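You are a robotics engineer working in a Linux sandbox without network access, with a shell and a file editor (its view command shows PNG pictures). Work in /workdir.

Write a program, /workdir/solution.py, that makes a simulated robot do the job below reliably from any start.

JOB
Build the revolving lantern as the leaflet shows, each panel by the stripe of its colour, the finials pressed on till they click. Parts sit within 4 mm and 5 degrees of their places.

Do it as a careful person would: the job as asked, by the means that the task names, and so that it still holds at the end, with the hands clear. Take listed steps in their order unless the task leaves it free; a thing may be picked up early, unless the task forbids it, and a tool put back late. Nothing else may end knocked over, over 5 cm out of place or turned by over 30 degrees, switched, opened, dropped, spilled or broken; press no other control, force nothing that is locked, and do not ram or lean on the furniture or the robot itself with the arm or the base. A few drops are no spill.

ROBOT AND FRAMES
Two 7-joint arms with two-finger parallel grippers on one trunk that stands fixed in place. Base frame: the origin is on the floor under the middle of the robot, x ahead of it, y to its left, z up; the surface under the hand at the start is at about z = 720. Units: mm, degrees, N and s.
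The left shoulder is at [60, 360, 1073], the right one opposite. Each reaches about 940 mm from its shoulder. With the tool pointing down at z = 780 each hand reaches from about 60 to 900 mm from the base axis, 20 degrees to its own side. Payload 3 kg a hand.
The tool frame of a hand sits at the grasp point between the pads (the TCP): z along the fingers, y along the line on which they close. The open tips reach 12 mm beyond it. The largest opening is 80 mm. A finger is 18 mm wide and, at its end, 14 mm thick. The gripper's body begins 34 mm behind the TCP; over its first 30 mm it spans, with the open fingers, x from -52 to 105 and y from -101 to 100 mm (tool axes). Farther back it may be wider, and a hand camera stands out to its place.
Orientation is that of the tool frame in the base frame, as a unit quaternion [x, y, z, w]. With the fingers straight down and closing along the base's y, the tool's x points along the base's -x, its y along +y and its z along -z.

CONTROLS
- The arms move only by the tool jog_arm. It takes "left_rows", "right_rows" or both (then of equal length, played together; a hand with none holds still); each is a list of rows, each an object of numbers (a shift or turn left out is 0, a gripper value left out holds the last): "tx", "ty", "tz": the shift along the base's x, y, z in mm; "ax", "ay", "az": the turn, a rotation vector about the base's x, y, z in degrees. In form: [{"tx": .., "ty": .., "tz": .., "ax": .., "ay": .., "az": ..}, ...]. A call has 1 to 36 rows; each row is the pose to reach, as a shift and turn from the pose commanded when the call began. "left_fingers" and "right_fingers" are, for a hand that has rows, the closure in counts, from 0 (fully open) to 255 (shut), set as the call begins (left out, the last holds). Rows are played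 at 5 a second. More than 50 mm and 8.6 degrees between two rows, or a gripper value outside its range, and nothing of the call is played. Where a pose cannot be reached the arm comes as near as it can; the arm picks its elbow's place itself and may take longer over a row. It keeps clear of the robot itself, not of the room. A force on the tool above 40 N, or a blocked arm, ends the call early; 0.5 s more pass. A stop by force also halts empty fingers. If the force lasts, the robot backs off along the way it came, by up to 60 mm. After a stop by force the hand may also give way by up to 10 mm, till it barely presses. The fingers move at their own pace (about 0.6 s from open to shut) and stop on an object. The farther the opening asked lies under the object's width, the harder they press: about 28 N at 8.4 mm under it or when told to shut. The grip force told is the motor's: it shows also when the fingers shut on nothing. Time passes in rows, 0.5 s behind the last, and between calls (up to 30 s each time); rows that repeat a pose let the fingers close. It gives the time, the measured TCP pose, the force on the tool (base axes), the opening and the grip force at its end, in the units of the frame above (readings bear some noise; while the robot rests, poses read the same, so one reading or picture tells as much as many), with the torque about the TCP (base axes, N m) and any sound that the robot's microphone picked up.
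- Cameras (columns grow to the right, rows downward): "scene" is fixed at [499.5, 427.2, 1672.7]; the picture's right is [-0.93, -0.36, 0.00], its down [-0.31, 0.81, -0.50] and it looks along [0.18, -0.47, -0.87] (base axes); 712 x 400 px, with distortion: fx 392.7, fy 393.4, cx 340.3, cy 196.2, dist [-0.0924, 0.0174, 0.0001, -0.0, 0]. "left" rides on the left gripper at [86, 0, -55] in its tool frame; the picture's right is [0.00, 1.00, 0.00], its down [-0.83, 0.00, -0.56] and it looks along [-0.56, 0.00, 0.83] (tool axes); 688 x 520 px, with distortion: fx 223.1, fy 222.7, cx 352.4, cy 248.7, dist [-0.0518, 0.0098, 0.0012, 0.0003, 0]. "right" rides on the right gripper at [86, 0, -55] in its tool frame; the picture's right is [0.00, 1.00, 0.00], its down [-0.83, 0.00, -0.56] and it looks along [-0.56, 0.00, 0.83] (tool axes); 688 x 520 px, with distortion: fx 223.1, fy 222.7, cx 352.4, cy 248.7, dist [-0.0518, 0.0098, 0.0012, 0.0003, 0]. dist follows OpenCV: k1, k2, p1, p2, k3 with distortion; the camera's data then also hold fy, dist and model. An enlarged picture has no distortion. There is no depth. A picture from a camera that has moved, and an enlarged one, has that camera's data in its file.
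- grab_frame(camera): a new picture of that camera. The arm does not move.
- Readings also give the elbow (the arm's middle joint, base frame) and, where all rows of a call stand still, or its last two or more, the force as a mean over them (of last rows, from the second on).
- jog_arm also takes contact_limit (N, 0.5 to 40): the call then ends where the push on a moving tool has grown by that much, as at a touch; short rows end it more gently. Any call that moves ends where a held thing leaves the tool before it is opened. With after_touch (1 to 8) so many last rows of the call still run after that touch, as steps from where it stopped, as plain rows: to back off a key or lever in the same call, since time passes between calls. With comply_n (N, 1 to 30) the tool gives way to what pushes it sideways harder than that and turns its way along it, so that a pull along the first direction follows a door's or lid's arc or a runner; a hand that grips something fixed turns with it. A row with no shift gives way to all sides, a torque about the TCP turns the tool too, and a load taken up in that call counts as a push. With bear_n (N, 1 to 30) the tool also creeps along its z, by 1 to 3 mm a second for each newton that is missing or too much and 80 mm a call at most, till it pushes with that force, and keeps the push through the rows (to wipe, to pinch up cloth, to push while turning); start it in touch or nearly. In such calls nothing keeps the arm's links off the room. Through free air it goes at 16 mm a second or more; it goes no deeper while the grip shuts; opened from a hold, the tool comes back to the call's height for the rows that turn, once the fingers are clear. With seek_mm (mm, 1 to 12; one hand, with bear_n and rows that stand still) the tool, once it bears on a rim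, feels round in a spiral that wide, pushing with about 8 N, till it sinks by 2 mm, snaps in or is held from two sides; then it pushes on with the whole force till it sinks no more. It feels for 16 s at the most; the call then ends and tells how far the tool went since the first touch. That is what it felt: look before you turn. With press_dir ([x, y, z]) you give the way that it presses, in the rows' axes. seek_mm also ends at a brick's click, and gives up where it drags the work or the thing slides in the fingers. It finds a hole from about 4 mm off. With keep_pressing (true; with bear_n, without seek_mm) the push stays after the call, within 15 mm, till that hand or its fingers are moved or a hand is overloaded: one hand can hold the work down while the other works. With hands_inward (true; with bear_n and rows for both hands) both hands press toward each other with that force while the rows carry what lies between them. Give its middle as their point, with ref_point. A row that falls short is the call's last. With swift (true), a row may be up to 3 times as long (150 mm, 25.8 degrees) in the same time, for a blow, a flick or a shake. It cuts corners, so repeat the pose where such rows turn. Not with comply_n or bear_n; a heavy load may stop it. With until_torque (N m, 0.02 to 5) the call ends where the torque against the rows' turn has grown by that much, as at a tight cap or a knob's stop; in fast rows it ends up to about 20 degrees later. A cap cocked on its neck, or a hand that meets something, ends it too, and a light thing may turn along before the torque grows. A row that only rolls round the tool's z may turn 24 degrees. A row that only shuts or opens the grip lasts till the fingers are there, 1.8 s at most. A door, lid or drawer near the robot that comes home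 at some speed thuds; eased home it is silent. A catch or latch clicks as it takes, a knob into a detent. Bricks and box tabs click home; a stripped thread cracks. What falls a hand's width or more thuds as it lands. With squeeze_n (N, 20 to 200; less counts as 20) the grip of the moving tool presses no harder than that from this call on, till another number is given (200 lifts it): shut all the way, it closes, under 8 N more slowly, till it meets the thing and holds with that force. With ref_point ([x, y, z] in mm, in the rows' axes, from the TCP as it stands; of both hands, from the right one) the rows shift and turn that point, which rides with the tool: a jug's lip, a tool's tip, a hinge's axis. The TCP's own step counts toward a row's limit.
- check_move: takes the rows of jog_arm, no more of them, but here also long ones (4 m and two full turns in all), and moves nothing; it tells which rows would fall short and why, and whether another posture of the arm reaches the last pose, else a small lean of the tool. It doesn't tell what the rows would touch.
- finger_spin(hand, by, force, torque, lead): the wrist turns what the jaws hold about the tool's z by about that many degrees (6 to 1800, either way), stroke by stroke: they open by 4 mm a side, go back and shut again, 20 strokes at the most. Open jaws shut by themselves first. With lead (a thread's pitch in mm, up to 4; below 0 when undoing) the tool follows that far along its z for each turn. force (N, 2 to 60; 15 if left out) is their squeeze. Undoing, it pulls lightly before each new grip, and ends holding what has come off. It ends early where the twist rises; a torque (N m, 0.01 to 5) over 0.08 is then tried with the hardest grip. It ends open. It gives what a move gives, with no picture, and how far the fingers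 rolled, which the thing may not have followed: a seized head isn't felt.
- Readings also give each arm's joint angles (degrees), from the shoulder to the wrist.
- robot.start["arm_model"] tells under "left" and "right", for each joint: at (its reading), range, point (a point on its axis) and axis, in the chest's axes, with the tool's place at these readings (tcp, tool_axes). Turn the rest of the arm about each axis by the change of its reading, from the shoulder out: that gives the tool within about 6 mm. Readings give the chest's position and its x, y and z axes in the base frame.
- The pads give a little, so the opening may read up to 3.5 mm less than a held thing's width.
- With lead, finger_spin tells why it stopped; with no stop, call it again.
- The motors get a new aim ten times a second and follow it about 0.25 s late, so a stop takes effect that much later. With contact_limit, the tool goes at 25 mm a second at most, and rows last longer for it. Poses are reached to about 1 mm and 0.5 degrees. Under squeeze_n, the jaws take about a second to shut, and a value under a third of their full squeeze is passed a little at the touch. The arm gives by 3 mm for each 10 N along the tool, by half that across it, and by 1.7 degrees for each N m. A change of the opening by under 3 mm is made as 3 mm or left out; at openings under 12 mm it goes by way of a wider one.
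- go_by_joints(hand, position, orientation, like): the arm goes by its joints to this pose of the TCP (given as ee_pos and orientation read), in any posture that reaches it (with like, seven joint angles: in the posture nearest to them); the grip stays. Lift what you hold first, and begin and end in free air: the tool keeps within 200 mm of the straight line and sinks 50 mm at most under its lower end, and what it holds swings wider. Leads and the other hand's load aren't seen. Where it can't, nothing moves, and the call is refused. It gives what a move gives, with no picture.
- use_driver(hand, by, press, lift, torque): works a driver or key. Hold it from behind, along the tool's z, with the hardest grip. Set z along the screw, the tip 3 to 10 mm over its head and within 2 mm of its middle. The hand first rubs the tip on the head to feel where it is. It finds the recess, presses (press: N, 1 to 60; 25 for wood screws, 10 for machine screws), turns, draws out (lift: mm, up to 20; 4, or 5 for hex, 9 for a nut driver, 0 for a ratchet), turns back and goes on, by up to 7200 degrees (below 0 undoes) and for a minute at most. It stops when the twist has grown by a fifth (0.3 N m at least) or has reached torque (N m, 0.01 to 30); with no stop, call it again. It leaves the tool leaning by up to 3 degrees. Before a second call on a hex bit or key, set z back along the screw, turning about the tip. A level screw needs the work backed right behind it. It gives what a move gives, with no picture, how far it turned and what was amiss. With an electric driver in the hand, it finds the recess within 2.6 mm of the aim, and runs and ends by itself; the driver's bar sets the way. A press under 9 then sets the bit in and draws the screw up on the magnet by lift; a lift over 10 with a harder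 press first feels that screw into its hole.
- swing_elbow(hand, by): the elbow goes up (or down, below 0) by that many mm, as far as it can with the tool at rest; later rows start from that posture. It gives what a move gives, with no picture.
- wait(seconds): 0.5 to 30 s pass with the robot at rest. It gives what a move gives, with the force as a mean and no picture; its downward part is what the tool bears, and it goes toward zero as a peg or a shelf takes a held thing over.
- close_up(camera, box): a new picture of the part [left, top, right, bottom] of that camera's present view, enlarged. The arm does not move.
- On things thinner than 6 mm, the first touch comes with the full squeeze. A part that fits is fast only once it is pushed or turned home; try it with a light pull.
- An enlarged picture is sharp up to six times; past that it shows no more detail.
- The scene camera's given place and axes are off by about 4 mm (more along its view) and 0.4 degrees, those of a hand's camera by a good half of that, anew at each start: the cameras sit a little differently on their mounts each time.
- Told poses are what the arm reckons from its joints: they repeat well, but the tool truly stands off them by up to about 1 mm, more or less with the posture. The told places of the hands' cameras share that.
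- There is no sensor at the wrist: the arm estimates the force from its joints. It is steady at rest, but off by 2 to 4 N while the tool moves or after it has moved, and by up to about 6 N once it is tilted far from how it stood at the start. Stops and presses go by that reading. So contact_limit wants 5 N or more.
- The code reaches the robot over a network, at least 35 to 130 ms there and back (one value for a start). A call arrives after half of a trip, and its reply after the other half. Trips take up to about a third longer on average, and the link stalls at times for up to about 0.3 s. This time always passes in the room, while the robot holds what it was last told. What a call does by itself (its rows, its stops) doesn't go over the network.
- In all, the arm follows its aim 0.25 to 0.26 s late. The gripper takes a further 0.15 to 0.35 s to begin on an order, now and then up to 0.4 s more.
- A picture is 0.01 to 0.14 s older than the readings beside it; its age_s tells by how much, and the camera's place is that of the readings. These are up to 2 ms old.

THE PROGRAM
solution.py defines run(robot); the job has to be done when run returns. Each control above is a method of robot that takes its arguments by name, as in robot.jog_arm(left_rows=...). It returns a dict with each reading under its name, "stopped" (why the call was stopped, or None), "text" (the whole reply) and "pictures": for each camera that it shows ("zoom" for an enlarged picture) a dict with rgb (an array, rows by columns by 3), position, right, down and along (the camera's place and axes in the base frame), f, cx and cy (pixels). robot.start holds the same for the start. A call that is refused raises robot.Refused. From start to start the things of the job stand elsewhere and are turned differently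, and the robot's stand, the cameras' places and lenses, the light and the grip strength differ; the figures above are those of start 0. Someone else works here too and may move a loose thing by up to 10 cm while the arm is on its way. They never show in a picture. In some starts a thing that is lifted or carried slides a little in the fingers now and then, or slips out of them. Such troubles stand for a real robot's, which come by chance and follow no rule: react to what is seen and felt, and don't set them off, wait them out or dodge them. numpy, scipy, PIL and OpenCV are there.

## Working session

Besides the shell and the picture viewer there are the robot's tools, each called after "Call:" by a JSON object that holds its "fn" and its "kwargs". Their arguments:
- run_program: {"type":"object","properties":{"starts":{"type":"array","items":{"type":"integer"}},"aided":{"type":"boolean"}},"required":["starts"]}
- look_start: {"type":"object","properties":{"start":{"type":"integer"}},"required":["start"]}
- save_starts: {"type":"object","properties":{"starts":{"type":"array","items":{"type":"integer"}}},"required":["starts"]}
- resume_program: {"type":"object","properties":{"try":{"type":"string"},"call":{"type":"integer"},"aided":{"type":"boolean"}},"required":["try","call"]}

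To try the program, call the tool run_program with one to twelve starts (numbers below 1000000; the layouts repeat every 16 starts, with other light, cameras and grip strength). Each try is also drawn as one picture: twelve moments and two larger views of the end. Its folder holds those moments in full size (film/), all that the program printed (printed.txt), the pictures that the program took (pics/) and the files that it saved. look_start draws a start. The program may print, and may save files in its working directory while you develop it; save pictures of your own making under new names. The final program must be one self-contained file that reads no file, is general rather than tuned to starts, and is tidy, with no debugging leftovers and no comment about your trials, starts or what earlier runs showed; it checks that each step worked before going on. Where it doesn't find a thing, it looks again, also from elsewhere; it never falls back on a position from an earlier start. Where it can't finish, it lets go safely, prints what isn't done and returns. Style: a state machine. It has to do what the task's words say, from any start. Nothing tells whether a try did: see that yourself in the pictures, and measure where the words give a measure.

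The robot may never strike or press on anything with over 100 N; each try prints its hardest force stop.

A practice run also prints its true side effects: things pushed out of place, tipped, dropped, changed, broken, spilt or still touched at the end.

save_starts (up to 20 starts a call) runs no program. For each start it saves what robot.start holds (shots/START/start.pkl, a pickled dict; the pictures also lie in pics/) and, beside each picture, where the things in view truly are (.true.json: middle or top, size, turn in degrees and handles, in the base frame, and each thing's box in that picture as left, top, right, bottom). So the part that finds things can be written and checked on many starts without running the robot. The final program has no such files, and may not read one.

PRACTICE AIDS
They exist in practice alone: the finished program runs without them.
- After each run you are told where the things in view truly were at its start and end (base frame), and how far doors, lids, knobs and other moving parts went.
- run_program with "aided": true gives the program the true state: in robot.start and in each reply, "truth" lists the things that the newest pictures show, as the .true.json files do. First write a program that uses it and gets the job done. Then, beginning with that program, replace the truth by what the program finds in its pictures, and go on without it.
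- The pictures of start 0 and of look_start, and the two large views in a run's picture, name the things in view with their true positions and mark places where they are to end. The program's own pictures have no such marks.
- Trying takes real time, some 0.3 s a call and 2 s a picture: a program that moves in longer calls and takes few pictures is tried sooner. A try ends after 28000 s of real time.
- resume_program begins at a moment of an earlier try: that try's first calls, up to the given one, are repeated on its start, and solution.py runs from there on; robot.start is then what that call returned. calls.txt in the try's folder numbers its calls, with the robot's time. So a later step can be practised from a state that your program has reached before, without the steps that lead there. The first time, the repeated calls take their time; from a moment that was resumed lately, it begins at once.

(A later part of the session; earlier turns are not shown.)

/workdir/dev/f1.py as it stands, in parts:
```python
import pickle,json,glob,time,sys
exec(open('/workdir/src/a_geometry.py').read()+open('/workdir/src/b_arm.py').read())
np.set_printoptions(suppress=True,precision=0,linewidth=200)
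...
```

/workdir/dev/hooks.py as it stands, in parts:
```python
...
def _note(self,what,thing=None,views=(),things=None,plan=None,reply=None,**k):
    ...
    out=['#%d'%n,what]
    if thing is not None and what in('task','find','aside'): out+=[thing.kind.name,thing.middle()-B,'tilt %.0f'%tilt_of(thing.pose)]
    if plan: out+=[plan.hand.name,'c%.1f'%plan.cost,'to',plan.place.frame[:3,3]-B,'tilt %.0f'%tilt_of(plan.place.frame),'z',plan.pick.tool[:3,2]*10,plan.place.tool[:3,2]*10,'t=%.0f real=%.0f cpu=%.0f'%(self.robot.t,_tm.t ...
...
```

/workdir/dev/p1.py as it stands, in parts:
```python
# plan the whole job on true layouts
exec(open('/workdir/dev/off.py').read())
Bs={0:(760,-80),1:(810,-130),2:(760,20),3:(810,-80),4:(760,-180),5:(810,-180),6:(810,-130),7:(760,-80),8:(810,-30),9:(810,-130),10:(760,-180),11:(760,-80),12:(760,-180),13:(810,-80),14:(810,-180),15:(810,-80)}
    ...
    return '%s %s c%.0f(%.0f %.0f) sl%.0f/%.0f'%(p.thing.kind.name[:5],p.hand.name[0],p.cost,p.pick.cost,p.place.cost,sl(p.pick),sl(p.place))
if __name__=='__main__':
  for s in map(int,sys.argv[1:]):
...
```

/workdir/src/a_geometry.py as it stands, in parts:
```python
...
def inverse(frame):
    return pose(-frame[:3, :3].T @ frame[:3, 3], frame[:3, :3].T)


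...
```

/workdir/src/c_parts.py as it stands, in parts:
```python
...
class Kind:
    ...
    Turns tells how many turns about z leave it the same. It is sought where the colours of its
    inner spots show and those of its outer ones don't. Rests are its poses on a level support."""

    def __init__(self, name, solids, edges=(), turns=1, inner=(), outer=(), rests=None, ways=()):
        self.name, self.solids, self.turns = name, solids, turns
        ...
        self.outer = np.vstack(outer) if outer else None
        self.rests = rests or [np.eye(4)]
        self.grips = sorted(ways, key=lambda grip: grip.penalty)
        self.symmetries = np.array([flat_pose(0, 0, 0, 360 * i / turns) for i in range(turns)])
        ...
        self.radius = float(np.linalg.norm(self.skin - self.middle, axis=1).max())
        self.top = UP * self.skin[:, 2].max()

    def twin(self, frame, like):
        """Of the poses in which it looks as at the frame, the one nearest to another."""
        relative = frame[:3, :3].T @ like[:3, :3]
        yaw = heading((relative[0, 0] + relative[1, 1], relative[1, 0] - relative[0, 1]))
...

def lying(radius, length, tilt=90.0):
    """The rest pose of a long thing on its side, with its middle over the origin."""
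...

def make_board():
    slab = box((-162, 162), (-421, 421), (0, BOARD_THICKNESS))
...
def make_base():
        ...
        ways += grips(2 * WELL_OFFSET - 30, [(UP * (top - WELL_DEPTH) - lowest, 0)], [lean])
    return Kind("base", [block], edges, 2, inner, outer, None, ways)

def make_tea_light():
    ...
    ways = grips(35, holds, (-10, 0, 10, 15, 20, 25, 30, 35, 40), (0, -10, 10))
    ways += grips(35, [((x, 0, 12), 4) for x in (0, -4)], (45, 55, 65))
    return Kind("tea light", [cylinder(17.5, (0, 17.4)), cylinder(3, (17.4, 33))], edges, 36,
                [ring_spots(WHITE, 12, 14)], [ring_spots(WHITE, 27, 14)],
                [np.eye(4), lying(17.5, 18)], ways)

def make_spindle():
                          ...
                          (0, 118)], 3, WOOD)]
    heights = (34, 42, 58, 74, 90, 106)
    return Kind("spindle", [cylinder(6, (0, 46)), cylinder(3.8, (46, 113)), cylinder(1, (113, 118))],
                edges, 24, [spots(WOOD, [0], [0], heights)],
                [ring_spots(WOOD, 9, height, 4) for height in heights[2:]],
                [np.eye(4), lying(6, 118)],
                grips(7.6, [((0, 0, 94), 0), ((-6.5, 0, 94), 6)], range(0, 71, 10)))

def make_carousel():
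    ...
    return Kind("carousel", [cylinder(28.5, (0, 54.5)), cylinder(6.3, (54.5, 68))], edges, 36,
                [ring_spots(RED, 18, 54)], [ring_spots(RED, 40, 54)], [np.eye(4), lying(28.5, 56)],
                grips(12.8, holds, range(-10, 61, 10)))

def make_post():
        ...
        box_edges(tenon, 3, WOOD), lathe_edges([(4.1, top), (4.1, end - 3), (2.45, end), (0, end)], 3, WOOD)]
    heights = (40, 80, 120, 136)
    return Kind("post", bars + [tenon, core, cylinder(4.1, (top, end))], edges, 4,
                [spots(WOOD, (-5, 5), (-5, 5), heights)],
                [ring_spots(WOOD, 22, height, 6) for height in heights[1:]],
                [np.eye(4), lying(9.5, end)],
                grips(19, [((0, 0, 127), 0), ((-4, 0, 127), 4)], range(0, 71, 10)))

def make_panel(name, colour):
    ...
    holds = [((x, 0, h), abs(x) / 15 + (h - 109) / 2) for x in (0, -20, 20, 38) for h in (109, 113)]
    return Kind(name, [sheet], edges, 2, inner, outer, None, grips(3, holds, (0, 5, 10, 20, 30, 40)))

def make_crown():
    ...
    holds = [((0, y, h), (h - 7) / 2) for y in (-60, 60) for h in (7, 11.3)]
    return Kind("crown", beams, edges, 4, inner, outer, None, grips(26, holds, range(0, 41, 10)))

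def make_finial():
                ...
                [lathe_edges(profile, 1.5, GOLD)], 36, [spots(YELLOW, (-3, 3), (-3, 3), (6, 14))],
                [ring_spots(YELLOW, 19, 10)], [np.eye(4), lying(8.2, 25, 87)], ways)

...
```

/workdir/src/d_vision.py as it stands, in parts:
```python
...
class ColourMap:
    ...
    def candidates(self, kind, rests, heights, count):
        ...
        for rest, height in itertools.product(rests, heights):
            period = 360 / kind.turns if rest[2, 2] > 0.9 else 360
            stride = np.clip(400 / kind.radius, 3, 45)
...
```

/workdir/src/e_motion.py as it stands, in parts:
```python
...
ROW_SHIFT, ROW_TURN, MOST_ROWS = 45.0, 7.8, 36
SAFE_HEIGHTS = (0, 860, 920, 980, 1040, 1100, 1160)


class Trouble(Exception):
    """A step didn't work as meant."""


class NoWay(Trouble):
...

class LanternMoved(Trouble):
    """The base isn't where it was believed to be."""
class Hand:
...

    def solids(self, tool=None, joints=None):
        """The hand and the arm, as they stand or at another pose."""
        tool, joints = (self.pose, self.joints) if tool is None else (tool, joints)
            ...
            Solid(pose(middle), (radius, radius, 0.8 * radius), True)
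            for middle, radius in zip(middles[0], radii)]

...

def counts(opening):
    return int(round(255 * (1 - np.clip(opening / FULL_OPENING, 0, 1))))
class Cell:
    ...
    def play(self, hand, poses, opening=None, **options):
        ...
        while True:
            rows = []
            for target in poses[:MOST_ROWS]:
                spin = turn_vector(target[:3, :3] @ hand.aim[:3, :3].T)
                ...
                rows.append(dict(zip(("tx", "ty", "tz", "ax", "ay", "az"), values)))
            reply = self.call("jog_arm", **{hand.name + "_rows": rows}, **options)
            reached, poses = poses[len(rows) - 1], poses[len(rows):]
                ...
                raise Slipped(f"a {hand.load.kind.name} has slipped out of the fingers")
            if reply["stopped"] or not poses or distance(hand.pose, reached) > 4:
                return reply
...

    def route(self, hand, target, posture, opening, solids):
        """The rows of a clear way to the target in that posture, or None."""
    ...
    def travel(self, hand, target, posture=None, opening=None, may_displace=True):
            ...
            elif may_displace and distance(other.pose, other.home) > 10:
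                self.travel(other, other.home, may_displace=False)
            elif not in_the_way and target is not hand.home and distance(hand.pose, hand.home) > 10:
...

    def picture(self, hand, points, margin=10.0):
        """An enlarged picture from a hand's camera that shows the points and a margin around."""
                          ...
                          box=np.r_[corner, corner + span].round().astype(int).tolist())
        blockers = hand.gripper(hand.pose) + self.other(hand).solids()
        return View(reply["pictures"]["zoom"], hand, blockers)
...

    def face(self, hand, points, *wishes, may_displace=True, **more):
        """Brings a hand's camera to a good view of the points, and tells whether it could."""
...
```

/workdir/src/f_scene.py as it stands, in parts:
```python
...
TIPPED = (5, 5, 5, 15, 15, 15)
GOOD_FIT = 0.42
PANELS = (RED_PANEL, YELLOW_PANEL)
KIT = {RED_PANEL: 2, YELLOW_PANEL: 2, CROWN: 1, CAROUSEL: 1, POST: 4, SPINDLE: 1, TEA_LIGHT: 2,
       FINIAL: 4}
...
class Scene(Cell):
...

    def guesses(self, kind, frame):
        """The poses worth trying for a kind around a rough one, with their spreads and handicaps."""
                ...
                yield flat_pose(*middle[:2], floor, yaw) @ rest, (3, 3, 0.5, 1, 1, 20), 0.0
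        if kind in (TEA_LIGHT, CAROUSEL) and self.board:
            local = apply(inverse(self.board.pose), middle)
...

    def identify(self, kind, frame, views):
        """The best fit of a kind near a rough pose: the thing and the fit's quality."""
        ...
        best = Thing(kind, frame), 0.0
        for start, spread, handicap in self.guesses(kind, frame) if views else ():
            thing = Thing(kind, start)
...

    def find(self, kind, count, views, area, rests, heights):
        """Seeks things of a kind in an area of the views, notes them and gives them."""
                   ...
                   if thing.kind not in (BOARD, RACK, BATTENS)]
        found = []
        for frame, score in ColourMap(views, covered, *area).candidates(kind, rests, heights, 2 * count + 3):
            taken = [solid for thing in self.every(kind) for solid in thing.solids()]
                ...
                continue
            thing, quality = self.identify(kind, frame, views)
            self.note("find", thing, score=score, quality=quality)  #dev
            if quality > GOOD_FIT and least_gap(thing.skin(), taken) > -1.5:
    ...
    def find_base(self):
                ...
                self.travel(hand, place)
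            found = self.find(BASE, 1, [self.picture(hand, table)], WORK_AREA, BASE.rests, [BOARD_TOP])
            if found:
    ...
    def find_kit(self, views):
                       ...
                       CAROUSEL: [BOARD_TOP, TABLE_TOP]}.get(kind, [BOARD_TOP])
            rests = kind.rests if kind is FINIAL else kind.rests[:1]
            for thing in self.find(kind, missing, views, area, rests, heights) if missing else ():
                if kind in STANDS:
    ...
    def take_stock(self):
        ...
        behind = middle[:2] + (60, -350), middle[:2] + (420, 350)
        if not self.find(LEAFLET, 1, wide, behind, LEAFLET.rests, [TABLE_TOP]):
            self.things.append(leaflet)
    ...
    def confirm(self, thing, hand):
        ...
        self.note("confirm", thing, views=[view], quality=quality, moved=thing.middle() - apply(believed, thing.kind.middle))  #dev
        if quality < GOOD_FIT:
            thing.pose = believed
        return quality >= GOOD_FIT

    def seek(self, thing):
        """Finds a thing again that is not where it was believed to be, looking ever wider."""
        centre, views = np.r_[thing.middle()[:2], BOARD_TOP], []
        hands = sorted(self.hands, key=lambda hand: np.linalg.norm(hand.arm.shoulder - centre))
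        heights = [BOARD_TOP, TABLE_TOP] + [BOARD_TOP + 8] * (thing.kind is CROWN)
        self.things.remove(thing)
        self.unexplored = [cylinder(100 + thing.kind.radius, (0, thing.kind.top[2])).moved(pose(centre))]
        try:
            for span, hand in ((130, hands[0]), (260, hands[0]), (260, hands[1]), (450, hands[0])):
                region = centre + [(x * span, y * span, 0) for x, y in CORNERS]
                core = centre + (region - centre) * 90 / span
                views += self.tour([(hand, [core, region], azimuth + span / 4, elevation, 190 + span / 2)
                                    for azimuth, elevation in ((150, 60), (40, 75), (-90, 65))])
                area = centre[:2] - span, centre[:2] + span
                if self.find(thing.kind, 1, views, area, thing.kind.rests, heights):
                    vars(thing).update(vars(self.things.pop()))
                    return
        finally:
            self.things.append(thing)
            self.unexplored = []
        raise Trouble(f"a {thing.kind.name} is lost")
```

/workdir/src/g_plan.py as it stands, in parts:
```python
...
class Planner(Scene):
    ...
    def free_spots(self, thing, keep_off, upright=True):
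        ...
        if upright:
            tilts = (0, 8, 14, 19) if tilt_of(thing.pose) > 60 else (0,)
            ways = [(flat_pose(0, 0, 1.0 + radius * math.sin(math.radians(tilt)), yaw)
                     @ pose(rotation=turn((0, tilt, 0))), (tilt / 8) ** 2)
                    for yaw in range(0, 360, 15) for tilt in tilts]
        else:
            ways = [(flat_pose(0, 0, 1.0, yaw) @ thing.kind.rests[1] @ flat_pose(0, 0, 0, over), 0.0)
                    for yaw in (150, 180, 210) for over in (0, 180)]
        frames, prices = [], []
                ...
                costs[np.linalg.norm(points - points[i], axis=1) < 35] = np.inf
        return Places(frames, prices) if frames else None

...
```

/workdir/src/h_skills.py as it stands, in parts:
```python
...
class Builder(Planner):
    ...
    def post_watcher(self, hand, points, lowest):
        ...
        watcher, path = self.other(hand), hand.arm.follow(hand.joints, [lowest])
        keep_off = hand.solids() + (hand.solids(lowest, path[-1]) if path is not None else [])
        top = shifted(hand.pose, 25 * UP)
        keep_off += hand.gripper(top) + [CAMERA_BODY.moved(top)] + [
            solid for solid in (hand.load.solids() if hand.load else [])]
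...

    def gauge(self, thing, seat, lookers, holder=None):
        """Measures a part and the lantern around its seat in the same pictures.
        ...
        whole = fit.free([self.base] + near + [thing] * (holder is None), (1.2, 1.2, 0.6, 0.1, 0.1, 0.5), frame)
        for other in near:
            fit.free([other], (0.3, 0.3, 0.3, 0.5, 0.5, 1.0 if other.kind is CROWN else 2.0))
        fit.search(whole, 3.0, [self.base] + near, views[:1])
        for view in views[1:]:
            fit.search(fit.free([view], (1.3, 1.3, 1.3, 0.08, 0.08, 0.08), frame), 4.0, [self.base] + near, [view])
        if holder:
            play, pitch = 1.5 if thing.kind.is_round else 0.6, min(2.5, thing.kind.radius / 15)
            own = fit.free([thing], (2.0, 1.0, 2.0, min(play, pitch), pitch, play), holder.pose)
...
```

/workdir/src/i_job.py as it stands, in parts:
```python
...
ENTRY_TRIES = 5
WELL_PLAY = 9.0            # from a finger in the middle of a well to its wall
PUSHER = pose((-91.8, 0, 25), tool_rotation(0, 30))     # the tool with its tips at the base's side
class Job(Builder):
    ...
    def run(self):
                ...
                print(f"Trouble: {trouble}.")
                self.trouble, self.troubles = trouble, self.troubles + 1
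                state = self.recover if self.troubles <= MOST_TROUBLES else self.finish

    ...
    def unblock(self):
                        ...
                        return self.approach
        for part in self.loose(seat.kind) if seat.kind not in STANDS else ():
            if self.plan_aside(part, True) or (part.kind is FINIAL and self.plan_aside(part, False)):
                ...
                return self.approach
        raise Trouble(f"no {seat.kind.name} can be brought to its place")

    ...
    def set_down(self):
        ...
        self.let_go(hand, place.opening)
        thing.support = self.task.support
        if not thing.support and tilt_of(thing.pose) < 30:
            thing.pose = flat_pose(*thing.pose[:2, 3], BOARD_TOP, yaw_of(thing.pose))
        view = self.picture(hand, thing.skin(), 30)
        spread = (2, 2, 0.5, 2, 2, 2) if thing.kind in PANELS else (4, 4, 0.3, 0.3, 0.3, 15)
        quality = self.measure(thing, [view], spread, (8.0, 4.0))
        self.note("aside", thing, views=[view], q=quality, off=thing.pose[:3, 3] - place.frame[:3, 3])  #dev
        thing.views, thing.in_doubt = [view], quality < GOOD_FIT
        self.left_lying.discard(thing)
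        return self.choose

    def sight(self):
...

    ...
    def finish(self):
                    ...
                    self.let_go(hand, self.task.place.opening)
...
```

View /workdir/m0.jpg

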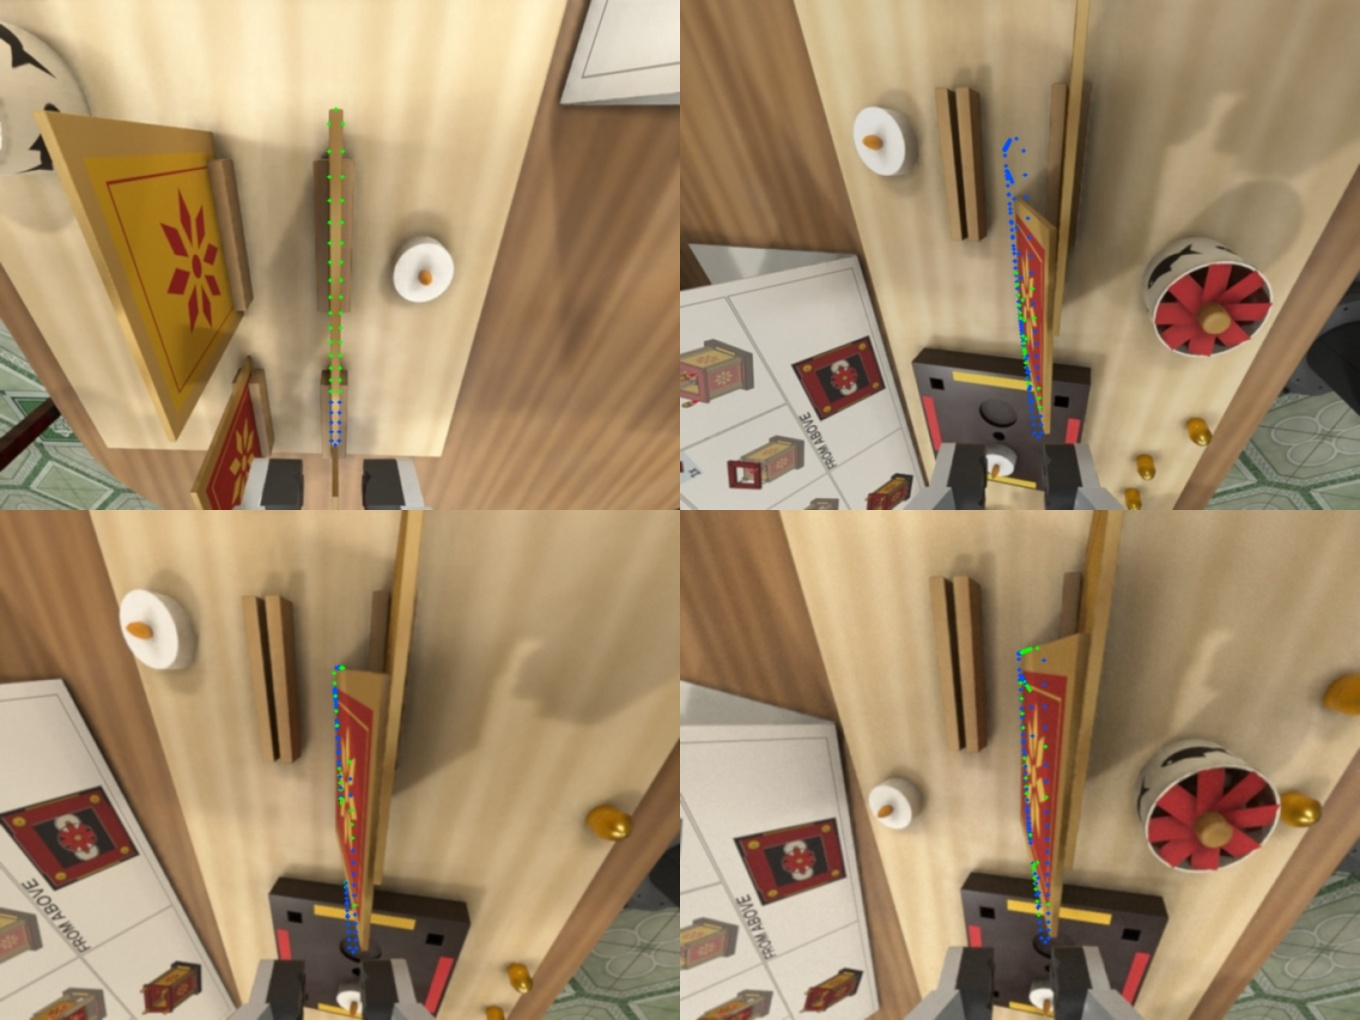

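```bash
cd /workdir; cat dev/ed.py; cp -r src /tmp/src_before_019; cat > /tmp/e.py <<'E'
exec(open('/workdir/dev/ed.py').read())
sub('a_geometry.py','''    return pose(-frame[:3, :3].T @ frame[:3, 3], frame[:3, :3].T)''','''    return np.linalg.inv(frame)''')
f='e_motion.py'
sub(f,'''    """A step didn't work as meant."""
''','''    """A step didn't work as meant."""
    weight = 1
''')
sub(f,'''class LanternMoved(Trouble):''','''class Lost(Trouble):
    """A thing isn't to be found."""
    weight = 3


class LanternMoved(Trouble):''')
sub(f,'''    def solids(self, tool=None, joints=None):
        """The hand and the arm, as they stand or at another pose."""''','''    def solids(self, tool=None, joints=None, margin=0.0):
        """The hand and the arm with a margin, as they stand or at another pose."""''')
sub(f,'''zip(middles[0], radii)]''','''zip(middles[0], radii + margin)]''')
sub(f,'''def counts(opening):''','''def row_to(target, start):
    spin = turn_vector(target[:3, :3] @ start[:3, :3].T)
    values = np.r_[target[:3, 3] - start[:3, 3], spin].round(3).tolist()
    return dict(zip(("tx", "ty", "tz", "ax", "ay", "az"), values))


def counts(opening):''')
block(f,'''            rows = []
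            for target in poses[:MOST_ROWS]:''','''            reply = self.call("jog_arm"''','''            near = itertools.takewhile(lambda target: angle_between(target, hand.aim) < 170, poses[:MOST_ROWS])
            rows = [row_to(target, hand.aim) for target in near]
''')
sub(f,'''            if reply["stopped"] or not poses or''','''            if CROWDED in reply["text"] and distance(hand.pose, reached) > 2:
                raise NoWay("the arms are in each other's way")
            if reply["stopped"] or not poses or''')
sub(f,'''SAFE_HEIGHTS = (0, 860, 920, 980, 1040, 1100, 1160)
''','''SAFE_HEIGHTS = (0, 860, 900, 940, 980, 1020, 1060, 1100, 1160)
ARM_MARGIN = 35.0          # by which the robot keeps its arms farther apart than their shapes need
CROWDED = "other arm"      # in a reply that tells why a row falls short
''')
block(f,'''    def route(self, hand''','''    def picture(self''','''    def exits(self, hand, tool, joints, height, aside, opening, solids):
        """Clear ways from a pose, first aside and then up to a height, as postures and their room."""
        rise, first = max(0.0, height - tool[2, 3]), shifted(tool, aside)
        for back in (0.0, 0.5) if rise else (0.0,):
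            top = hand.arm.within_reach(shifted(first, rise * (UP - back * tool[:3, 2] * (1, 1, 0))))
            path = hand.arm.follow(joints, [first] * any(aside) + [top] * (rise > 0))
            if path is not None:
                room = list(self.clearances(hand, path, opening, solids))
                if min(room) > min(room[0], 8.0) - 2:
                    yield path, room

    def route(self, hand, target, posture, opening, solids):
        """The rows of a clear way to the target in that posture, or None."""
        lowest, afar = min(hand.pose[2, 3], target[2, 3]), distance(hand.pose, target) > 70
        heights = [height for height in SAFE_HEIGHTS
                   if height > lowest or (height == 0 and (lowest >= SAFE_HEIGHTS[1] or not afar))]
        outward, ways_in = np.array((0, hand.arm.side, 0)), {}
        asides = 0 * outward, 130 * outward, -110 * hand.pose[:3, 2], 130 * outward - (130, 0, 0)
        for aside, height in itertools.product(asides, heights):
            if height not in ways_in:
                ways_in[height] = list(self.exits(hand, target, posture, height, asides[0], opening, solids))
            for (up, first), (down, last) in itertools.product(
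                    self.exits(hand, hand.pose, hand.joints, height, aside, opening, solids), ways_in[height]):
                count = math.ceil(np.abs(down[-1] - up[-1]) @ (8, 8, 6, 6, 2, 3, 1.5) / 30) + 1
                joints = np.vstack([up, np.linspace(up[-1], down[-1], count + 1)[1:-1], down[::-1]])
                tools = [hand.aim, *hand.arm.forward(joints)[0][1:-1], target]
                done = np.cumsum([0] + [distance(a, b) + angle_between(a, b)
                                        for a, b in zip(tools, tools[1:])])
                needed = np.minimum(first[0] + 0.15 * done, last[0] + 0.15 * (done[-1] - done))
                across, room = slice(len(up), -len(down)), list(first)
                for gap, need in zip(self.clearances(hand, joints[across], opening, solids), needed[across]):
                    if gap < min(need, ROUTE_CLEARANCE) - 2:
                        break
                    room.append(gap)
                else:
                    room = np.maximum(room + last[::-1], 0.0)
                    return paced(tools, 12 + 1.2 * np.minimum(room[:-1], room[1:]))
        return None

    def travel(self, hand, target, posture=None, opening=None, alone=True):
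        """Goes to the target by a clear way, if need be by way of home. Alone: the other goes home."""
        other = self.other(hand)
        if alone:
            self.withdraw(other)
        width = hand.opening if opening is None else opening
        for _ in range(4):
            postures = hand.arm.postures(target, hand.joints) if posture is None else [posture]
            if not postures:
                break
            goal = min(postures, key=lambda joints: np.abs(joints - hand.joints).sum())
            solids = self.solids(hand.load) + self.unexplored + other.solids(margin=ARM_MARGIN)
            rows = self.route(hand, target, goal, width, solids)
            if rows:
                reply = self.play(hand, rows + rows[-1:], opening)
                if reply["stopped"]:
                    raise Trouble(f"the {hand.name} hand was stopped: {reply['stopped']}")
                self.raise_elbow(hand, goal)
                if distance(hand.pose, target) < 3 and angle_between(hand.pose, target) < 2:
                    return
            elif alone and target is not hand.home and distance(hand.pose, hand.home) > 10:
                self.travel(hand, hand.home)
            else:
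                break
        raise NoWay(f"the {hand.name} hand finds no way to {target[:3, 3].round()}")

    def raise_elbow(self, hand, posture):
        """Brings the elbow back up if the arm has let it sink below that of the posture meant."""
        meant, found = hand.arm.forward([posture, hand.joints])[1][:, 3, 2]
        if meant - found > 20:
            self.call("swing_elbow", hand=hand.name, by=float(meant - found))
            self.note("elbow", by=float(meant - found), left=float(meant - hand.arm.forward(hand.joints)[1][0, 3, 2]))  #dev

    def withdraw(self, hand):
        """Takes a hand home; if the other one bars the way, that one goes home first."""
        if distance(hand.pose, hand.home) < 10:
            return
        try:
            self.travel(hand, hand.home, alone=False)
        except NoWay:
            for one in (self.other(hand), hand):
                self.travel(one, one.home, alone=False)

    def has_room(self, hand, target):
        """Whether the robot would let a hand go straight to a pose past the other arm."""
        rows = [row_to(between(hand.aim, target, share), hand.aim) for share in (0.2, 0.6, 1.0)]
        return CROWDED not in self.call("check_move", **{hand.name + "_rows": rows})["text"]

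''')
block(f,'''    def face(self, hand''',None,'''    def face(self, hand, points, *wishes, alone=True, suits=lambda: True, **more):
        """Brings a hand's camera to a good view of the points that suits; tells whether it could."""
        for tool, posture in itertools.islice(self.viewpoints(hand, points, *wishes, **more), 8):
            try:
                if distance(tool, hand.aim) > 0:
                    self.travel(hand, tool, posture, alone=alone)
            except NoWay:
                continue
            if suits():
                return True
        return False


''')
f='h_skills.py'
block(f,'''        keep_off = hand.solids() + (hand''','''        top = shifted''','''        keep_off = hand.solids(margin=ARM_MARGIN)
        keep_off += hand.solids(lowest, path[-1], ARM_MARGIN) if path is not None else []
''')
block(f,'''        keep_off += hand.gripper(top)''','''    def gauge''','''        keep_off += hand.gripper(top) + [CAMERA_BODY.moved(top)] + hand.load.solids()
        aslant = 45 if hand.load.kind is FINIAL else 0

        def leaves_room():
            nearer = 8 * unit((watcher.pose - hand.pose)[:3, 3] * (1, 1, 0))
            return self.has_room(hand, shifted(lowest, nearer - PRESS_TRAVEL * UP))

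        if self.face(watcher, points, heading(hand.pose[:3, 1]) + aslant, 35, 230, alone=False,
                     suits=leaves_room, period=180 - 2 * aslant, keep_off=keep_off,
                     hidden_by=self.solids(hand.load) + hand.solids()):
            return [hand, watcher]
        self.travel(watcher, watcher.home, alone=False)
        return [hand]

''')
sub(f,'''        for other in near:
            fit.free([other], (0.3, 0.3, 0.3, 0.5, 0.5, 1.0 if other.kind is CROWN else 2.0))
''','''        plays = [fit.free([other], (0.3, 0.3, 0.3, 0.7, 0.7, 1.0 if other.kind is CROWN else 2.0))
                 for other in near]
''')
sub(f,'''        if holder:
            play, pitch''','''        for other, play in zip(near, plays):
            fit.search(play, 4.0, [other])
        if holder:
            play, pitch''')
sub('i_job.py','may_displace=False','alone=False')
sub('i_job.py','self.troubles + 1\n','self.troubles + trouble.weight\n')
sub('i_job.py','WELL_PLAY = 9.0 ','WELL_PLAY = 15.0')
sub('i_job.py','''                self.travel(hand, hand.home)
''','''                self.withdraw(hand)
''')
E
python /tmp/e.py; grep -n "may_displace" src/*.py; tail -5 src/e_motion.py
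```

```text
def sub(f,a,b):
    f='/workdir/src/'+f;s=open(f).read();assert s.count(a)==1,(f,a,s.count(a));open(f,'w').write(s.replace(a,b))
def block(f,a,z,b):
    """replaces from a up to (not including) z"""
    f='/workdir/src/'+f;s=open(f).read();assert s.count(a)==1,(f,a,s.count(a));i=s.index(a);j=s.index(z,i+1) if z else len(s);open(f,'w').write(s[:i]+b+s[j:])
            if suits():
                return True
        return False
```

```bash
cd /workdir; cat > /tmp/e.py <<'E'
exec(open('/workdir/dev/ed.py').read())
f='e_motion.py'
sub(f,'''            solids = self.solids(hand.load) + self.unexplored + other.solids(margin=ARM_MARGIN)
''','''            apart = next(self.clearances(hand, hand.joints[None], width, other.solids()))
            solids = self.solids(hand.load) + self.unexplored
            solids += other.solids(margin=np.clip(apart - 10, 0, ARM_MARGIN))
''')
f='c_parts.py'
sub(f,'''inner spots show and those of its outer ones don't. Rests are its poses on a level support."""''','''inner spots show and those of its outer ones don't. Its rests are its poses on a level support:
    upright, and turned by each of the falls, the first of which lays it down."""''')
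sub(f,'''outer=(), rests=None, ways=()):''','''outer=(), falls=(), ways=()):''')
sub(f,'''        self.rests = rests or [np.eye(4)]
''','')
sub(f,'''        self.top = UP * self.skin[:, 2].max()
''','''        self.top = UP * self.skin[:, 2].max()
        self.rests = [np.eye(4)] + [
            pose(np.r_[-(fall @ self.middle)[:2], -(self.skin @ fall[2]).min()], fall)
            for fall in map(turn, falls)]
''')
block(f,'def lying(radius','def make_board','''def tilts(*angles, axis=(0, 1, 0)):
    return np.outer(angles, axis)


''')
sub(f,'edges, 2, inner, outer, None, ways)','edges, 2, inner, outer, (), ways)')
sub(f,'''    ways += grips(35, [((x, 0, 12), 4) for x in (0, -4)], (45, 55, 65))
''','''    ways += grips(35, [((x, 0, 12), 4) for x in (0, -4)], (45, 55, 65))
    ways += grips(35, [((-4, 0, 9), 4)], (90, 115, 140))
''')
sub(f,'[np.eye(4), lying(17.5, 18)], ways)','tilts(90, 137), ways)')
sub(f,'''                [np.eye(4), lying(6, 118)],
                grips(7.6, [((0, 0, 94), 0), ((-6.5, 0, 94), 6)], range(0, 71, 10)))''','''                tilts(90, 78, 102, 62, 118), ways)''')
sub(f,'''    heights = (34, 42, 58, 74, 90, 106)
''','''    heights = (34, 42, 58, 74, 90, 106)
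    ways = grips(7.6, [((0, 0, 94), 0), ((-6.5, 0, 94), 6)], range(0, 71, 10))
    ways += grips(7.6, [((-6.5, 0, 62), 8)], (70, 90, 110)) + grips(12, [((-6, 0, 30), 8)], (70, 90, 110))
''')
sub(f,'''[np.eye(4), lying(28.5, 56)],
                grips(12.8, holds, range(-10, 61, 10)))''','''tilts(90, 152),
                grips(12.8, holds, range(-10, 81, 10)) + grips(57, [((-6, 0, 40), 10)], (60, 90, 120, 150)))''')
sub(f,'''                [np.eye(4), lying(9.5, end)],
                grips(19, [((0, 0, 127), 0), ((-4, 0, 127), 4)], range(0, 71, 10)))''','''                tilts(90, 81, 99, 70, 110, 55, 125), ways)''')
sub(f,'''    heights = (40, 80, 120, 136)
''','''    heights = (40, 80, 120, 136)
    ways = grips(19, [((0, 0, 127), 0), ((-4, 0, 127), 4)], range(0, 71, 10))
    ways += grips(19, [((-4, 0, height), 8) for height in (115, 80, 45)], (65, 90, 115))
''')
sub(f,'''    return Kind(name, [sheet], edges, 2, inner, outer, None, grips(3, holds, (0, 5, 10, 20, 30, 40)))''','''    return Kind(name, [sheet], edges, 2, inner, outer, tilts(90, 78, 62, 45, 28, 14, axis=(1, 0, 0)),
                grips(3, holds, (0, 5, 10, 20, 30, 40)))''')
sub(f,'''    return Kind("crown", beams, edges, 4, inner, outer, None, grips(26, holds, range(0, 41, 10)))''','''    return Kind("crown", beams, edges, 4, inner, outer, tilts(8, 18, 32, 50),
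                grips(26, holds, range(0, 41, 10)))''')
sub(f,'[np.eye(4), lying(8.2, 25, 87)], ways)','tilts(87), ways)')
sub('d_vision.py','if rest[2, 2] > 0.9 else','if tilt_of(rest) < 1 else')
f='f_scene.py'
block(f,'    def guesses(','        if kind in (TEA_LIGHT, CAROUSEL) and self.board','''    def guesses(self, kind, frame, fallen):
        """The poses worth trying for a kind around a rough one, with their spreads and handicaps."""
        middle, upright = apply(frame, kind.middle), tilt_of(frame) < 1
        yield frame, RESTING if upright else TIPPED, 0.0
        if kind is CROWN and upright:
            for height in (BOARD_TOP, BOARD_TOP + 8):
                yield pose(np.r_[frame[:2, 3], height], frame[:3, :3]), RESTING, 0.0
        if kind is POST and upright:
            for yaw in (22.5, 45, 67.5):
                yield frame @ flat_pose(0, 0, 0, yaw), RESTING, 0.0
        if kind in (POST, SPINDLE) and not upright:
            for over, roll, along in itertools.product((0, 180), (0, 45)[:1 + (kind is POST)], (-20, 0, 20)):
                turned = pose(kind.middle + along * UP, turn((over, 0, 0)) @ turn((0, 0, roll)))
                yield frame @ turned @ pose(-kind.middle), TIPPED, 0.0
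        if kind in PANELS and fallen:
            for tilt in (-10, -5, 5, 10):
                yield frame @ pose(rotation=turn((tilt, 0, 0))), TIPPED, 0.0
        if kind is FINIAL or (kind in (TEA_LIGHT, CAROUSEL) and fallen):
            floor = round(Thing(kind, frame).skin()[:, 2].min())
            for rest in kind.rests:
                for yaw in range(0, 360, 45 if tilt_of(rest) > 1 else 360):
                    yield flat_pose(*middle[:2], floor, yaw) @ rest, (3, 3, 0.7, 2, 2, 20), 0.0
''')
sub(f,'def identify(self, kind, frame, views):','def identify(self, kind, frame, views, fallen=False):')
sub(f,'self.guesses(kind, frame) if views','self.guesses(kind, frame, fallen) if views')
sub(f,'''    def find(self, kind, count, views, area, rests, heights):''','''    def find(self, kind, count, views, area, heights, fallen=False):''')
sub(f,'''        found = []
        for frame, score in ColourMap''','''        found, rests = [], kind.rests if fallen or kind is FINIAL else kind.rests[:1]
        for frame, score in ColourMap''')
sub(f,'self.identify(kind, frame, views)\n','self.identify(kind, frame, views, fallen)\n')
sub(f,'WORK_AREA, BASE.rests, [BOARD_TOP])','WORK_AREA, [BOARD_TOP])')
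sub(f,'''            rests = kind.rests if kind is FINIAL else kind.rests[:1]
''','')
sub(f,'views, area, rests, heights) if missing','views, area, heights) if missing')
sub(f,'behind, LEAFLET.rests, [TABLE_TOP])','behind, [TABLE_TOP])')
sub(f,'''        if quality < GOOD_FIT:
            thing.pose = believed
        return quality >= GOOD_FIT
''','''        if quality < GOOD_FIT:
            thing.pose = believed
        return quality >= (EDGE_ON_FIT if thing.kind in PANELS else GOOD_FIT)
''')
sub(f,'''GOOD_FIT = 0.42
''','''GOOD_FIT = 0.42
EDGE_ON_FIT = 0.25
''')
block(f,'    def seek(self, thing):',None,'''    def seek(self, thing):
        """Finds a thing again that may not be where it was believed to be, looking ever wider."""
        centre, views = np.r_[thing.middle()[:2], BOARD_TOP], []
        hands = sorted(self.hands, key=lambda hand: np.linalg.norm(hand.arm.shoulder - centre))
        heights = [BOARD_TOP, TABLE_TOP] + [apply(other.pose, other.kind.top)[2] for other in self.things
                                            if other.kind in (BASE, CROWN) and other is not thing]
        self.things.remove(thing)
        self.unexplored = [cylinder(100 + thing.kind.radius, (0, thing.kind.top[2])).moved(pose(centre))]
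        try:
            for span, hand in ((130, hands[0]), (260, hands[0]), (260, hands[1]), (450, hands[0])):
                region = centre + [(x * span, y * span, 0) for x, y in CORNERS]
                core = centre + (region - centre) * 90 / span
                views += self.tour([(hand, [core, region], azimuth + span / 4, elevation, 190 + span / 2)
                                    for azimuth, elevation in ((150, 60), (40, 75), (-90, 65))])
                near, quality = self.identify(thing.kind, thing.pose, views, True)
                self.note("find", near, quality=quality)  #dev
                if quality > GOOD_FIT + 0.08:
                    self.things.append(near)
                elif not self.find(thing.kind, 1, views, (centre[:2] - span, centre[:2] + span), heights, True):
                    continue
                found = self.things.pop()
                self.note("found", found, views=found.views)  #dev
                thing.pose, thing.views, thing.in_doubt = found.pose, found.views, False
                return
        finally:
            self.things.append(thing)
            self.unexplored = []
        raise Lost(f"a {thing.kind.name} is lost")


''')
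f='g_plan.py'
block(f,'''        else:
            ways = [(flat_pose(0, 0, 1.0, yaw) @ thing.kind.rests[1]''','''        return Places(frames, prices) if frames''','''        else:
            ways = [(flat_pose(0, 0, 1.0, yaw) @ thing.kind.rests[1] @ roll, abs(yaw - 180) / 30)
                    for yaw in range(90, 271, 30) for roll in thing.kind.symmetries[::thing.kind.turns // 4]]
        frames, prices = [], []
        for _ in range(12):
            i = costs.argmin()
            for frame, price in ways if np.isfinite(costs[i]) else ():
                skin = apply(frame, thing.kind.skin[::4]) + points[i]
                if upright or min(least_gap(skin, others), least_gap(skin, keep_off) - 30) > 10:
                    frames.append(shifted(frame, points[i]))
                    prices.append(costs[i] + price)
            costs[np.linalg.norm(points - points[i], axis=1) < 35] = np.inf
''')
sub(f,"            tilts = (0, 8, 14, 19) if","            leans = (0, 8, 14, 19) if")
sub(f,"for tilt in tilts]","for tilt in leans]")
f='i_job.py'
block(f,'''        for part in self.loose(seat.kind) if seat.kind not in STANDS''','''        raise Trouble(f"no {seat''','''        for part in self.loose(seat.kind) if seat.kind not in PANELS + (CROWN,) else ():
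            may_stand, may_lie = seat.kind not in STANDS, seat.kind is FINIAL or tilt_of(part.pose) > 45
            if (may_stand and self.plan_aside(part, True)) or (may_lie and self.plan_aside(part, False)):
                self.failures.append(self.task.place.tool)
                return self.approach
''')
block(f,'''        thing.support = self.task.support
''','''    def sight''','''        thing.support = self.task.support
        self.left_lying.discard(thing)
        if thing.support:
            thing.pose, thing.in_doubt, thing.support.in_doubt = place.frame, True, True
            return self.choose
        if tilt_of(thing.pose) < 30 and thing.kind not in STANDS:
            thing.pose = flat_pose(*thing.pose[:2, 3], BOARD_TOP, yaw_of(thing.pose))
        view = self.picture(hand, thing.skin(), 30)
        quality = self.measure(thing, [view], (4, 4, 0.3, 0.3, 0.3, 15), (8.0, 4.0))
        self.note("aside", thing, views=[view], q=quality, off=thing.pose[:3, 3] - place.frame[:3, 3])  #dev
        thing.views, thing.in_doubt = [view], quality < GOOD_FIT
        return self.choose

''')
E
python /tmp/e.py; grep -n "rests" src/*.py | cut -c1-170; cat dev/p4.py dev/off.py; sed -n 1,20p src/a_geometry.py; sed -n 110,206p src/a_geometry.py
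```

```text
src/c_parts.py:117:    inner spots show and those of its outer ones don't. Its rests are its poses on a level support:
src/c_parts.py:132:        self.rests = [np.eye(4)] + [
src/d_vision.py:294:    def candidates(self, kind, rests, heights, count):
src/d_vision.py:295:        """The likeliest poses of a kind in one of its rests, best first, with their scores."""
src/d_vision.py:297:        for rest, height in itertools.product(rests, heights):
src/e_motion.py:58:        """Notes a command; the arm always rests within its dead band of the pose commanded."""
src/f_scene.py:79:            for rest in kind.rests:
src/f_scene.py:109:        found, rests = [], kind.rests if fallen or kind is FINIAL else kind.rests[:1]
src/f_scene.py:110:        for frame, score in ColourMap(views, covered, *area).candidates(kind, rests, heights, 2 * count + 3):
src/g_plan.py:200:            ways = [(flat_pose(0, 0, 1.0, yaw) @ thing.kind.rests[1] @ roll, abs(yaw - 180) / 30)
# plan the whole job offline from a run's survey
exec(open('/workdir/dev/replay.py').read())
def surveyed(run):
    p=f'/workdir/runs/{run}/survey.pkl'
    if not os.path.exists(p):
        def note(self,what,*a,**k):
            if what=='site':raise Stop()
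        job,G=replay(run,10**6,note);seatposes=[t for t in job.things if not(t.kind.name in('post','carousel') and abs(t.pose[:2,3]-job.base.pose[:2,3]).max()<70)]
        pickle.dump((job.robot.start,[(t.kind.name,t.pose) for t in job.things]),open(p,'wb'))
    return pickle.load(open(p,'rb'))
runs=sys.argv[1:];S=[surveyed(r) for r in runs]
src=open('/workdir/dev/p1.py').read()
exec(src[:src.index("if __name__")])
def true_job(r):
    st,th=S[runs.index(r)];J=Job(Fake(st));K={k.name:k for k in list(globals().values()) if isinstance(k,Kind)}
    J.things=[Thing(K[n],p) for n,p in th];J.base,J.board=J.every(BASE)[0],J.every(BOARD)[0]
    if not J.every(BATTENS):J.things.append(Thing(BATTENS,pose(np.r_[J.every(CROWN)[0].pose[:2,3],732])))
    B=J.base.pose[:3,3].copy();print([((f.middle()-B)[:2].round(),round(heading(f.pose[:3,2]))) for f in J.loose(FINIAL) if tilt_of(f.pose)>20],flush=True);return J,B
exec(src[src.index("if __name__"):].replace("map(int,sys.argv[1:])","runs"))
import os;os.environ['OMP_NUM_THREADS']=os.environ['OPENBLAS_NUM_THREADS']='1'
import pickle,json,glob,sys,time
exec(compile(''.join(open(f).read() for f in sorted(glob.glob('/workdir/src/*.py'))),'all','exec'))
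np.set_printoptions(suppress=True,precision=1,linewidth=200)
def truth(s):
    T={}
    for f in glob.glob(f'/workdir/shots/{s%16}/pics/*.true.json'):
        for t in json.load(open(f))['things']: T[(t['name'],tuple(t['centre']))]=t
    return list(T.values())
class Fake:
    class Refused(Exception): pass
    def __init__(s,start): s.start=start
def load(run):
    st,D=pickle.load(open(f'/workdir/runs/{run}/D.pkl','rb'));S=Scene(Fake(st));V=[]
    for d in D:
        for h in S.hands:h.read(d['state'])
        h=S.left if d['hand']=='left' else S.right
        V.append(View(d['pic'],h,h.gripper(h.pose)+S.other(h).solids()))
    return S,V
def overlay(view,things,solids,crop=None,size=None):
    im=view.rgb.copy();k=1;o=np.zeros(2)
    if crop is not None:
        px=view.project(crop.skin())[0];c=(px.min(0)+px.max(0))/2;half=max((px.max(0)-px.min(0)).max()*.65,20);k=size/2/half;o=c-half
        im=cv2.warpAffine(im,np.array([[k,0,-o[0]*k],[0,k,-o[1]*k]]),(size,size),flags=cv2.INTER_CUBIC)
    for t in things:
        if t.kind.edges is None:continue
        tr=Trace(view,t,solids,1.0)
        if not tr.count:continue
        off,cl=tr.match(1.0);g=cl*np.exp(-.5*off**2/(.35**2+tr.grain**2))
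        for p,q in zip((view.project(tr.points)[0]-o)*k,g): cv2.circle(im,(int(p[0]*16),int(p[1]*16)),18,(0,255,0) if q>.4 else (0,80,255),-1,cv2.LINE_AA,4)
    return im
def sheet(ims,out,cols):
    h=max(i.shape[0] for i in ims);w=max(i.shape[1] for i in ims);W=np.zeros((h*((len(ims)+cols-1)//cols),w*cols,3),np.uint8)
    for k,i in enumerate(ims): W[k//cols*h:k//cols*h+i.shape[0],k%cols*w:k%cols*w+i.shape[1]]=i
    cv2.imwrite(out,W[...,::-1])
"""Builds the revolving lantern of the leaflet with two arms and their hand cameras."""
import heapq
import itertools
import math

import cv2
import numpy as np
from scipy.spatial.transform import Rotation

# ----------------------------------------------------------------------------------------------
# Geometry. Lengths are in mm, angles in degrees, poses are 4 x 4 matrices.
# ----------------------------------------------------------------------------------------------
UP = np.array([0.0, 0.0, 1.0])
TOOL_DOWN = np.diag([-1.0, 1.0, -1.0])


def turn(vector):
    """The rotation matrix of a rotation vector."""
    return cv2.Rodrigues(np.radians(np.asarray(vector, float)))[0]


class Solid:
    """A box or an upright cylinder in the frame of the thing that it belongs to."""

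    def __init__(self, frame, half, is_round=False):
        self.frame, self.half, self.is_round = frame, np.asarray(half, float), is_round
        self.reach = float(np.linalg.norm(self.half))

    def moved(self, frame):
        return Solid(frame @ self.frame, self.half, self.is_round)

    def gap(self, points):
        """The signed distance of each point from the surface."""
        local = (points - self.frame[:3, 3]) @ self.frame[:3, :3]
        if self.is_round:
            over = np.stack([np.hypot(local[:, 0], local[:, 1]) - self.half[0],
                             np.abs(local[:, 2]) - self.half[2]], 1)
        else:
            over = np.abs(local) - self.half
        return np.sqrt((np.maximum(over, 0) ** 2).sum(1)) + np.minimum(over.max(1), 0)

    def hides(self, eye, points, grown=0.0):
        """Which of the points lie behind this solid as seen from the eye."""
        start = (eye - self.frame[:3, 3]) @ self.frame[:3, :3]
        way = (points - eye) @ self.frame[:3, :3]
        way = np.where(np.abs(way) < 1e-9, 1e-9, way)
        half = self.half + grown
        one, other = (-half - start) / way, (half - start) / way
        enter, leave = np.minimum(one, other).max(1), np.maximum(one, other).min(1)
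        if self.is_round:
            square = (way[:, :2] ** 2).sum(1)
            middle = -(way[:, :2] @ start[:2]) / square
            spread = middle ** 2 - (start[:2] @ start[:2] - half[0] ** 2) / square
            spread = np.sqrt(np.maximum(spread, 0))
            enter, leave = np.maximum(enter, middle - spread), np.minimum(leave, middle + spread)
        return (enter < leave) & (enter < 1) & (leave > 0)

    def outline(self, grown):
        """Points whose convex hull is the solid, grown by a margin."""
        across = (circle(12) if self.is_round
                  else np.array([(x, y, 0) for x in (-1, 0, 1) for y in (-1, 0, 1)]))
        points = np.vstack([across + z * UP for z in (-1, 0, 1)])
        return apply(self.frame, points * (self.half + grown))

    def skin(self, spacing):
        """Points on the surface, at most the spacing apart."""
        def ticks(half):
            return np.linspace(-half, half, math.ceil(2 * half / spacing) + 1)

        if self.is_round:
            radius = self.half[0]
            rings = [(radius, z) for z in ticks(self.half[2])]
            rings += [(r, side * self.half[2]) for side in (-1, 1)
                      for r in np.arange(radius - spacing, 0, -spacing)]
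            points = [r * circle(max(6, math.ceil(6.3 * r / spacing))) + z * UP for r, z in rings]
            return apply(self.frame, np.vstack(points))
        grid = np.stack(np.meshgrid(*[ticks(half) for half in self.half]), -1).reshape(-1, 3)
        return apply(self.frame, grid[(np.abs(grid) > self.half - 1e-6).any(1)])


def box(x, y, z):
    """A box from the ranges that it spans."""
    spans = np.array([x, y, z], float)
    return Solid(pose(spans.mean(1)), np.abs(spans[:, 1] - spans[:, 0]) / 2)


def cylinder(radius, z):
    return Solid(pose((0, 0, (z[0] + z[1]) / 2)), (radius, radius, abs(z[1] - z[0]) / 2), True)


def least_gap(points, solids, radii=0.0):
    """The least distance between the balls around the points and the solids."""
    low, high = points.min(0), points.max(0)
    margin, least = np.max(radii) + 40.0, 40.0
    for solid in solids:
        middle = solid.frame[:3, 3]
        extent = np.abs(solid.frame[:3, :3]) @ solid.half + margin
        if (middle + extent > low).all() and (middle - extent < high).all():
            least = min(least, float((solid.gap(points) - radii).min()))
    return least


def hidden(eye, points, solids, grown=0.0):
    """Which of the points some solid hides from the eye."""
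    result = np.zeros(len(points), bool)
    if not len(points):
        return result
    middle = points.mean(0)
    way, spread = middle - eye, float(np.linalg.norm(points - middle, axis=1).max())
    for solid in solids:
        offset = solid.frame[:3, 3] - eye
        share = min(max(offset @ way / (way @ way), 0.0), 1.0)
        if np.linalg.norm(offset - share * way) < solid.reach + spread + 2:
            result |= solid.hides(eye, points, grown)
    return result
```

```bash
cd /workdir; cat > /tmp/e.py <<'E'
exec(open('/workdir/dev/ed.py').read())
sub('f_scene.py','yield frame, RESTING if upright else TIPPED, 0.0','yield (frame, RESTING, 0.0) if upright else (frame, TIPPED, 0.03)')
E
python /tmp/e.py
cat > dev/grab.py <<'E'
# python dev/grab.py RUN CALL.. : saves things and the views of the seeks that end at these calls
exec(open('/workdir/dev/replay.py').read())
run=sys.argv[1];calls=list(map(int,sys.argv[2:]));done=set()
def note(self,what,thing=None,**k):
    n=self.robot.n
    if what=='find' and n in calls and n not in done:
        done.add(n);f=sys._getframe(1)
        while f.f_code.co_name!='seek':f=f.f_back
        L=f.f_locals;t=L['thing']
        sol=lambda s:(s.frame,s.half,s.is_round)
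        pickle.dump(dict(start=self.robot.start,things=[(x.kind.name,x.pose) for x in self.things],lost=(t.kind.name,t.pose),
          hands=[(h.mount_error,h.board_colour) for h in self.hands],views=[dict(vars(v),hand=v.hand.name,blockers=list(map(sol,v.blockers))) for v in L['views']]),open(f'/workdir/runs/{run}/seek{n}.pkl','wb'))
        if n==max(calls):raise Stop()
replay(run,10**6,note)
E
cat > dev/s1.py <<'E'
exec(open('/workdir/dev/off.py').read())
def scene(p):
    D=pickle.load(open(p,'rb'));J=Job(Fake(D['start']));K={k.name:k for k in list(globals().values()) if isinstance(k,Kind)}
    J.things=[Thing(K[n],q) for n,q in D['things']];J.base,J.board=J.every(BASE)[0],J.every(BOARD)[0];V=[]
    for h,(m,c) in zip(J.hands,D['hands']):h.mount_error,h.board_colour=m,c
    for d in D['views']:
        v=View.__new__(View);vars(v).update(d);v.hand=getattr(J,d['hand']);v.blockers=[Solid(*s) for s in d['blockers']];V.append(v)
    return J,V,Thing(K[D['lost'][0]],D['lost'][1])
if __name__=='__main__':
  ims=[]
  for p in sys.argv[1:]:
    J,V,t=scene(p);J.note=lambda w,th,**k:print('  ',th.middle(),'tilt %.0f'%tilt_of(th.pose),th.pose[:3,2]*10,{a:round(b,2) for a,b in k.items()});t0=time.time()
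    near,q=J.identify(t.kind,t.pose,V,True);J.note('',near,q=q);c=t.middle()[:2]
    f=[near] if q>.5 else J.find(t.kind,1,V,(c-130,c+130),[BOARD_TOP,TABLE_TOP,760],True);print(p,len(V),'%.0f s'%(time.time()-t0))
    if f:ims+=[overlay(v,f,J.solids()+f[0].solids(),f[0],440) for v in (f[0].views*3)[:3]]
  sheet(ims,'m0.jpg',3)
E
for s in 17 20 21 24; do grep " find " runs/018_start$s/log.txt | cut -d' ' -f1,3 | uniq | sed -n '8,16p' | tr '\n' ' '; echo; done
```

```text
#26 spindle #26 tea #26 finial #274 post #283 post #293 post #303 post #314 post #325 post 
#26 spindle #26 tea #26 finial #77 finial #133 red #142 red #152 red #163 red #179 red 
#27 post #27 spindle #27 tea #27 finial #53 finial #151 red #160 red #172 red #181 red 
#27 post #27 spindle #27 tea #27 finial #139 red #148 red #158 red #168 red #177 red 
```

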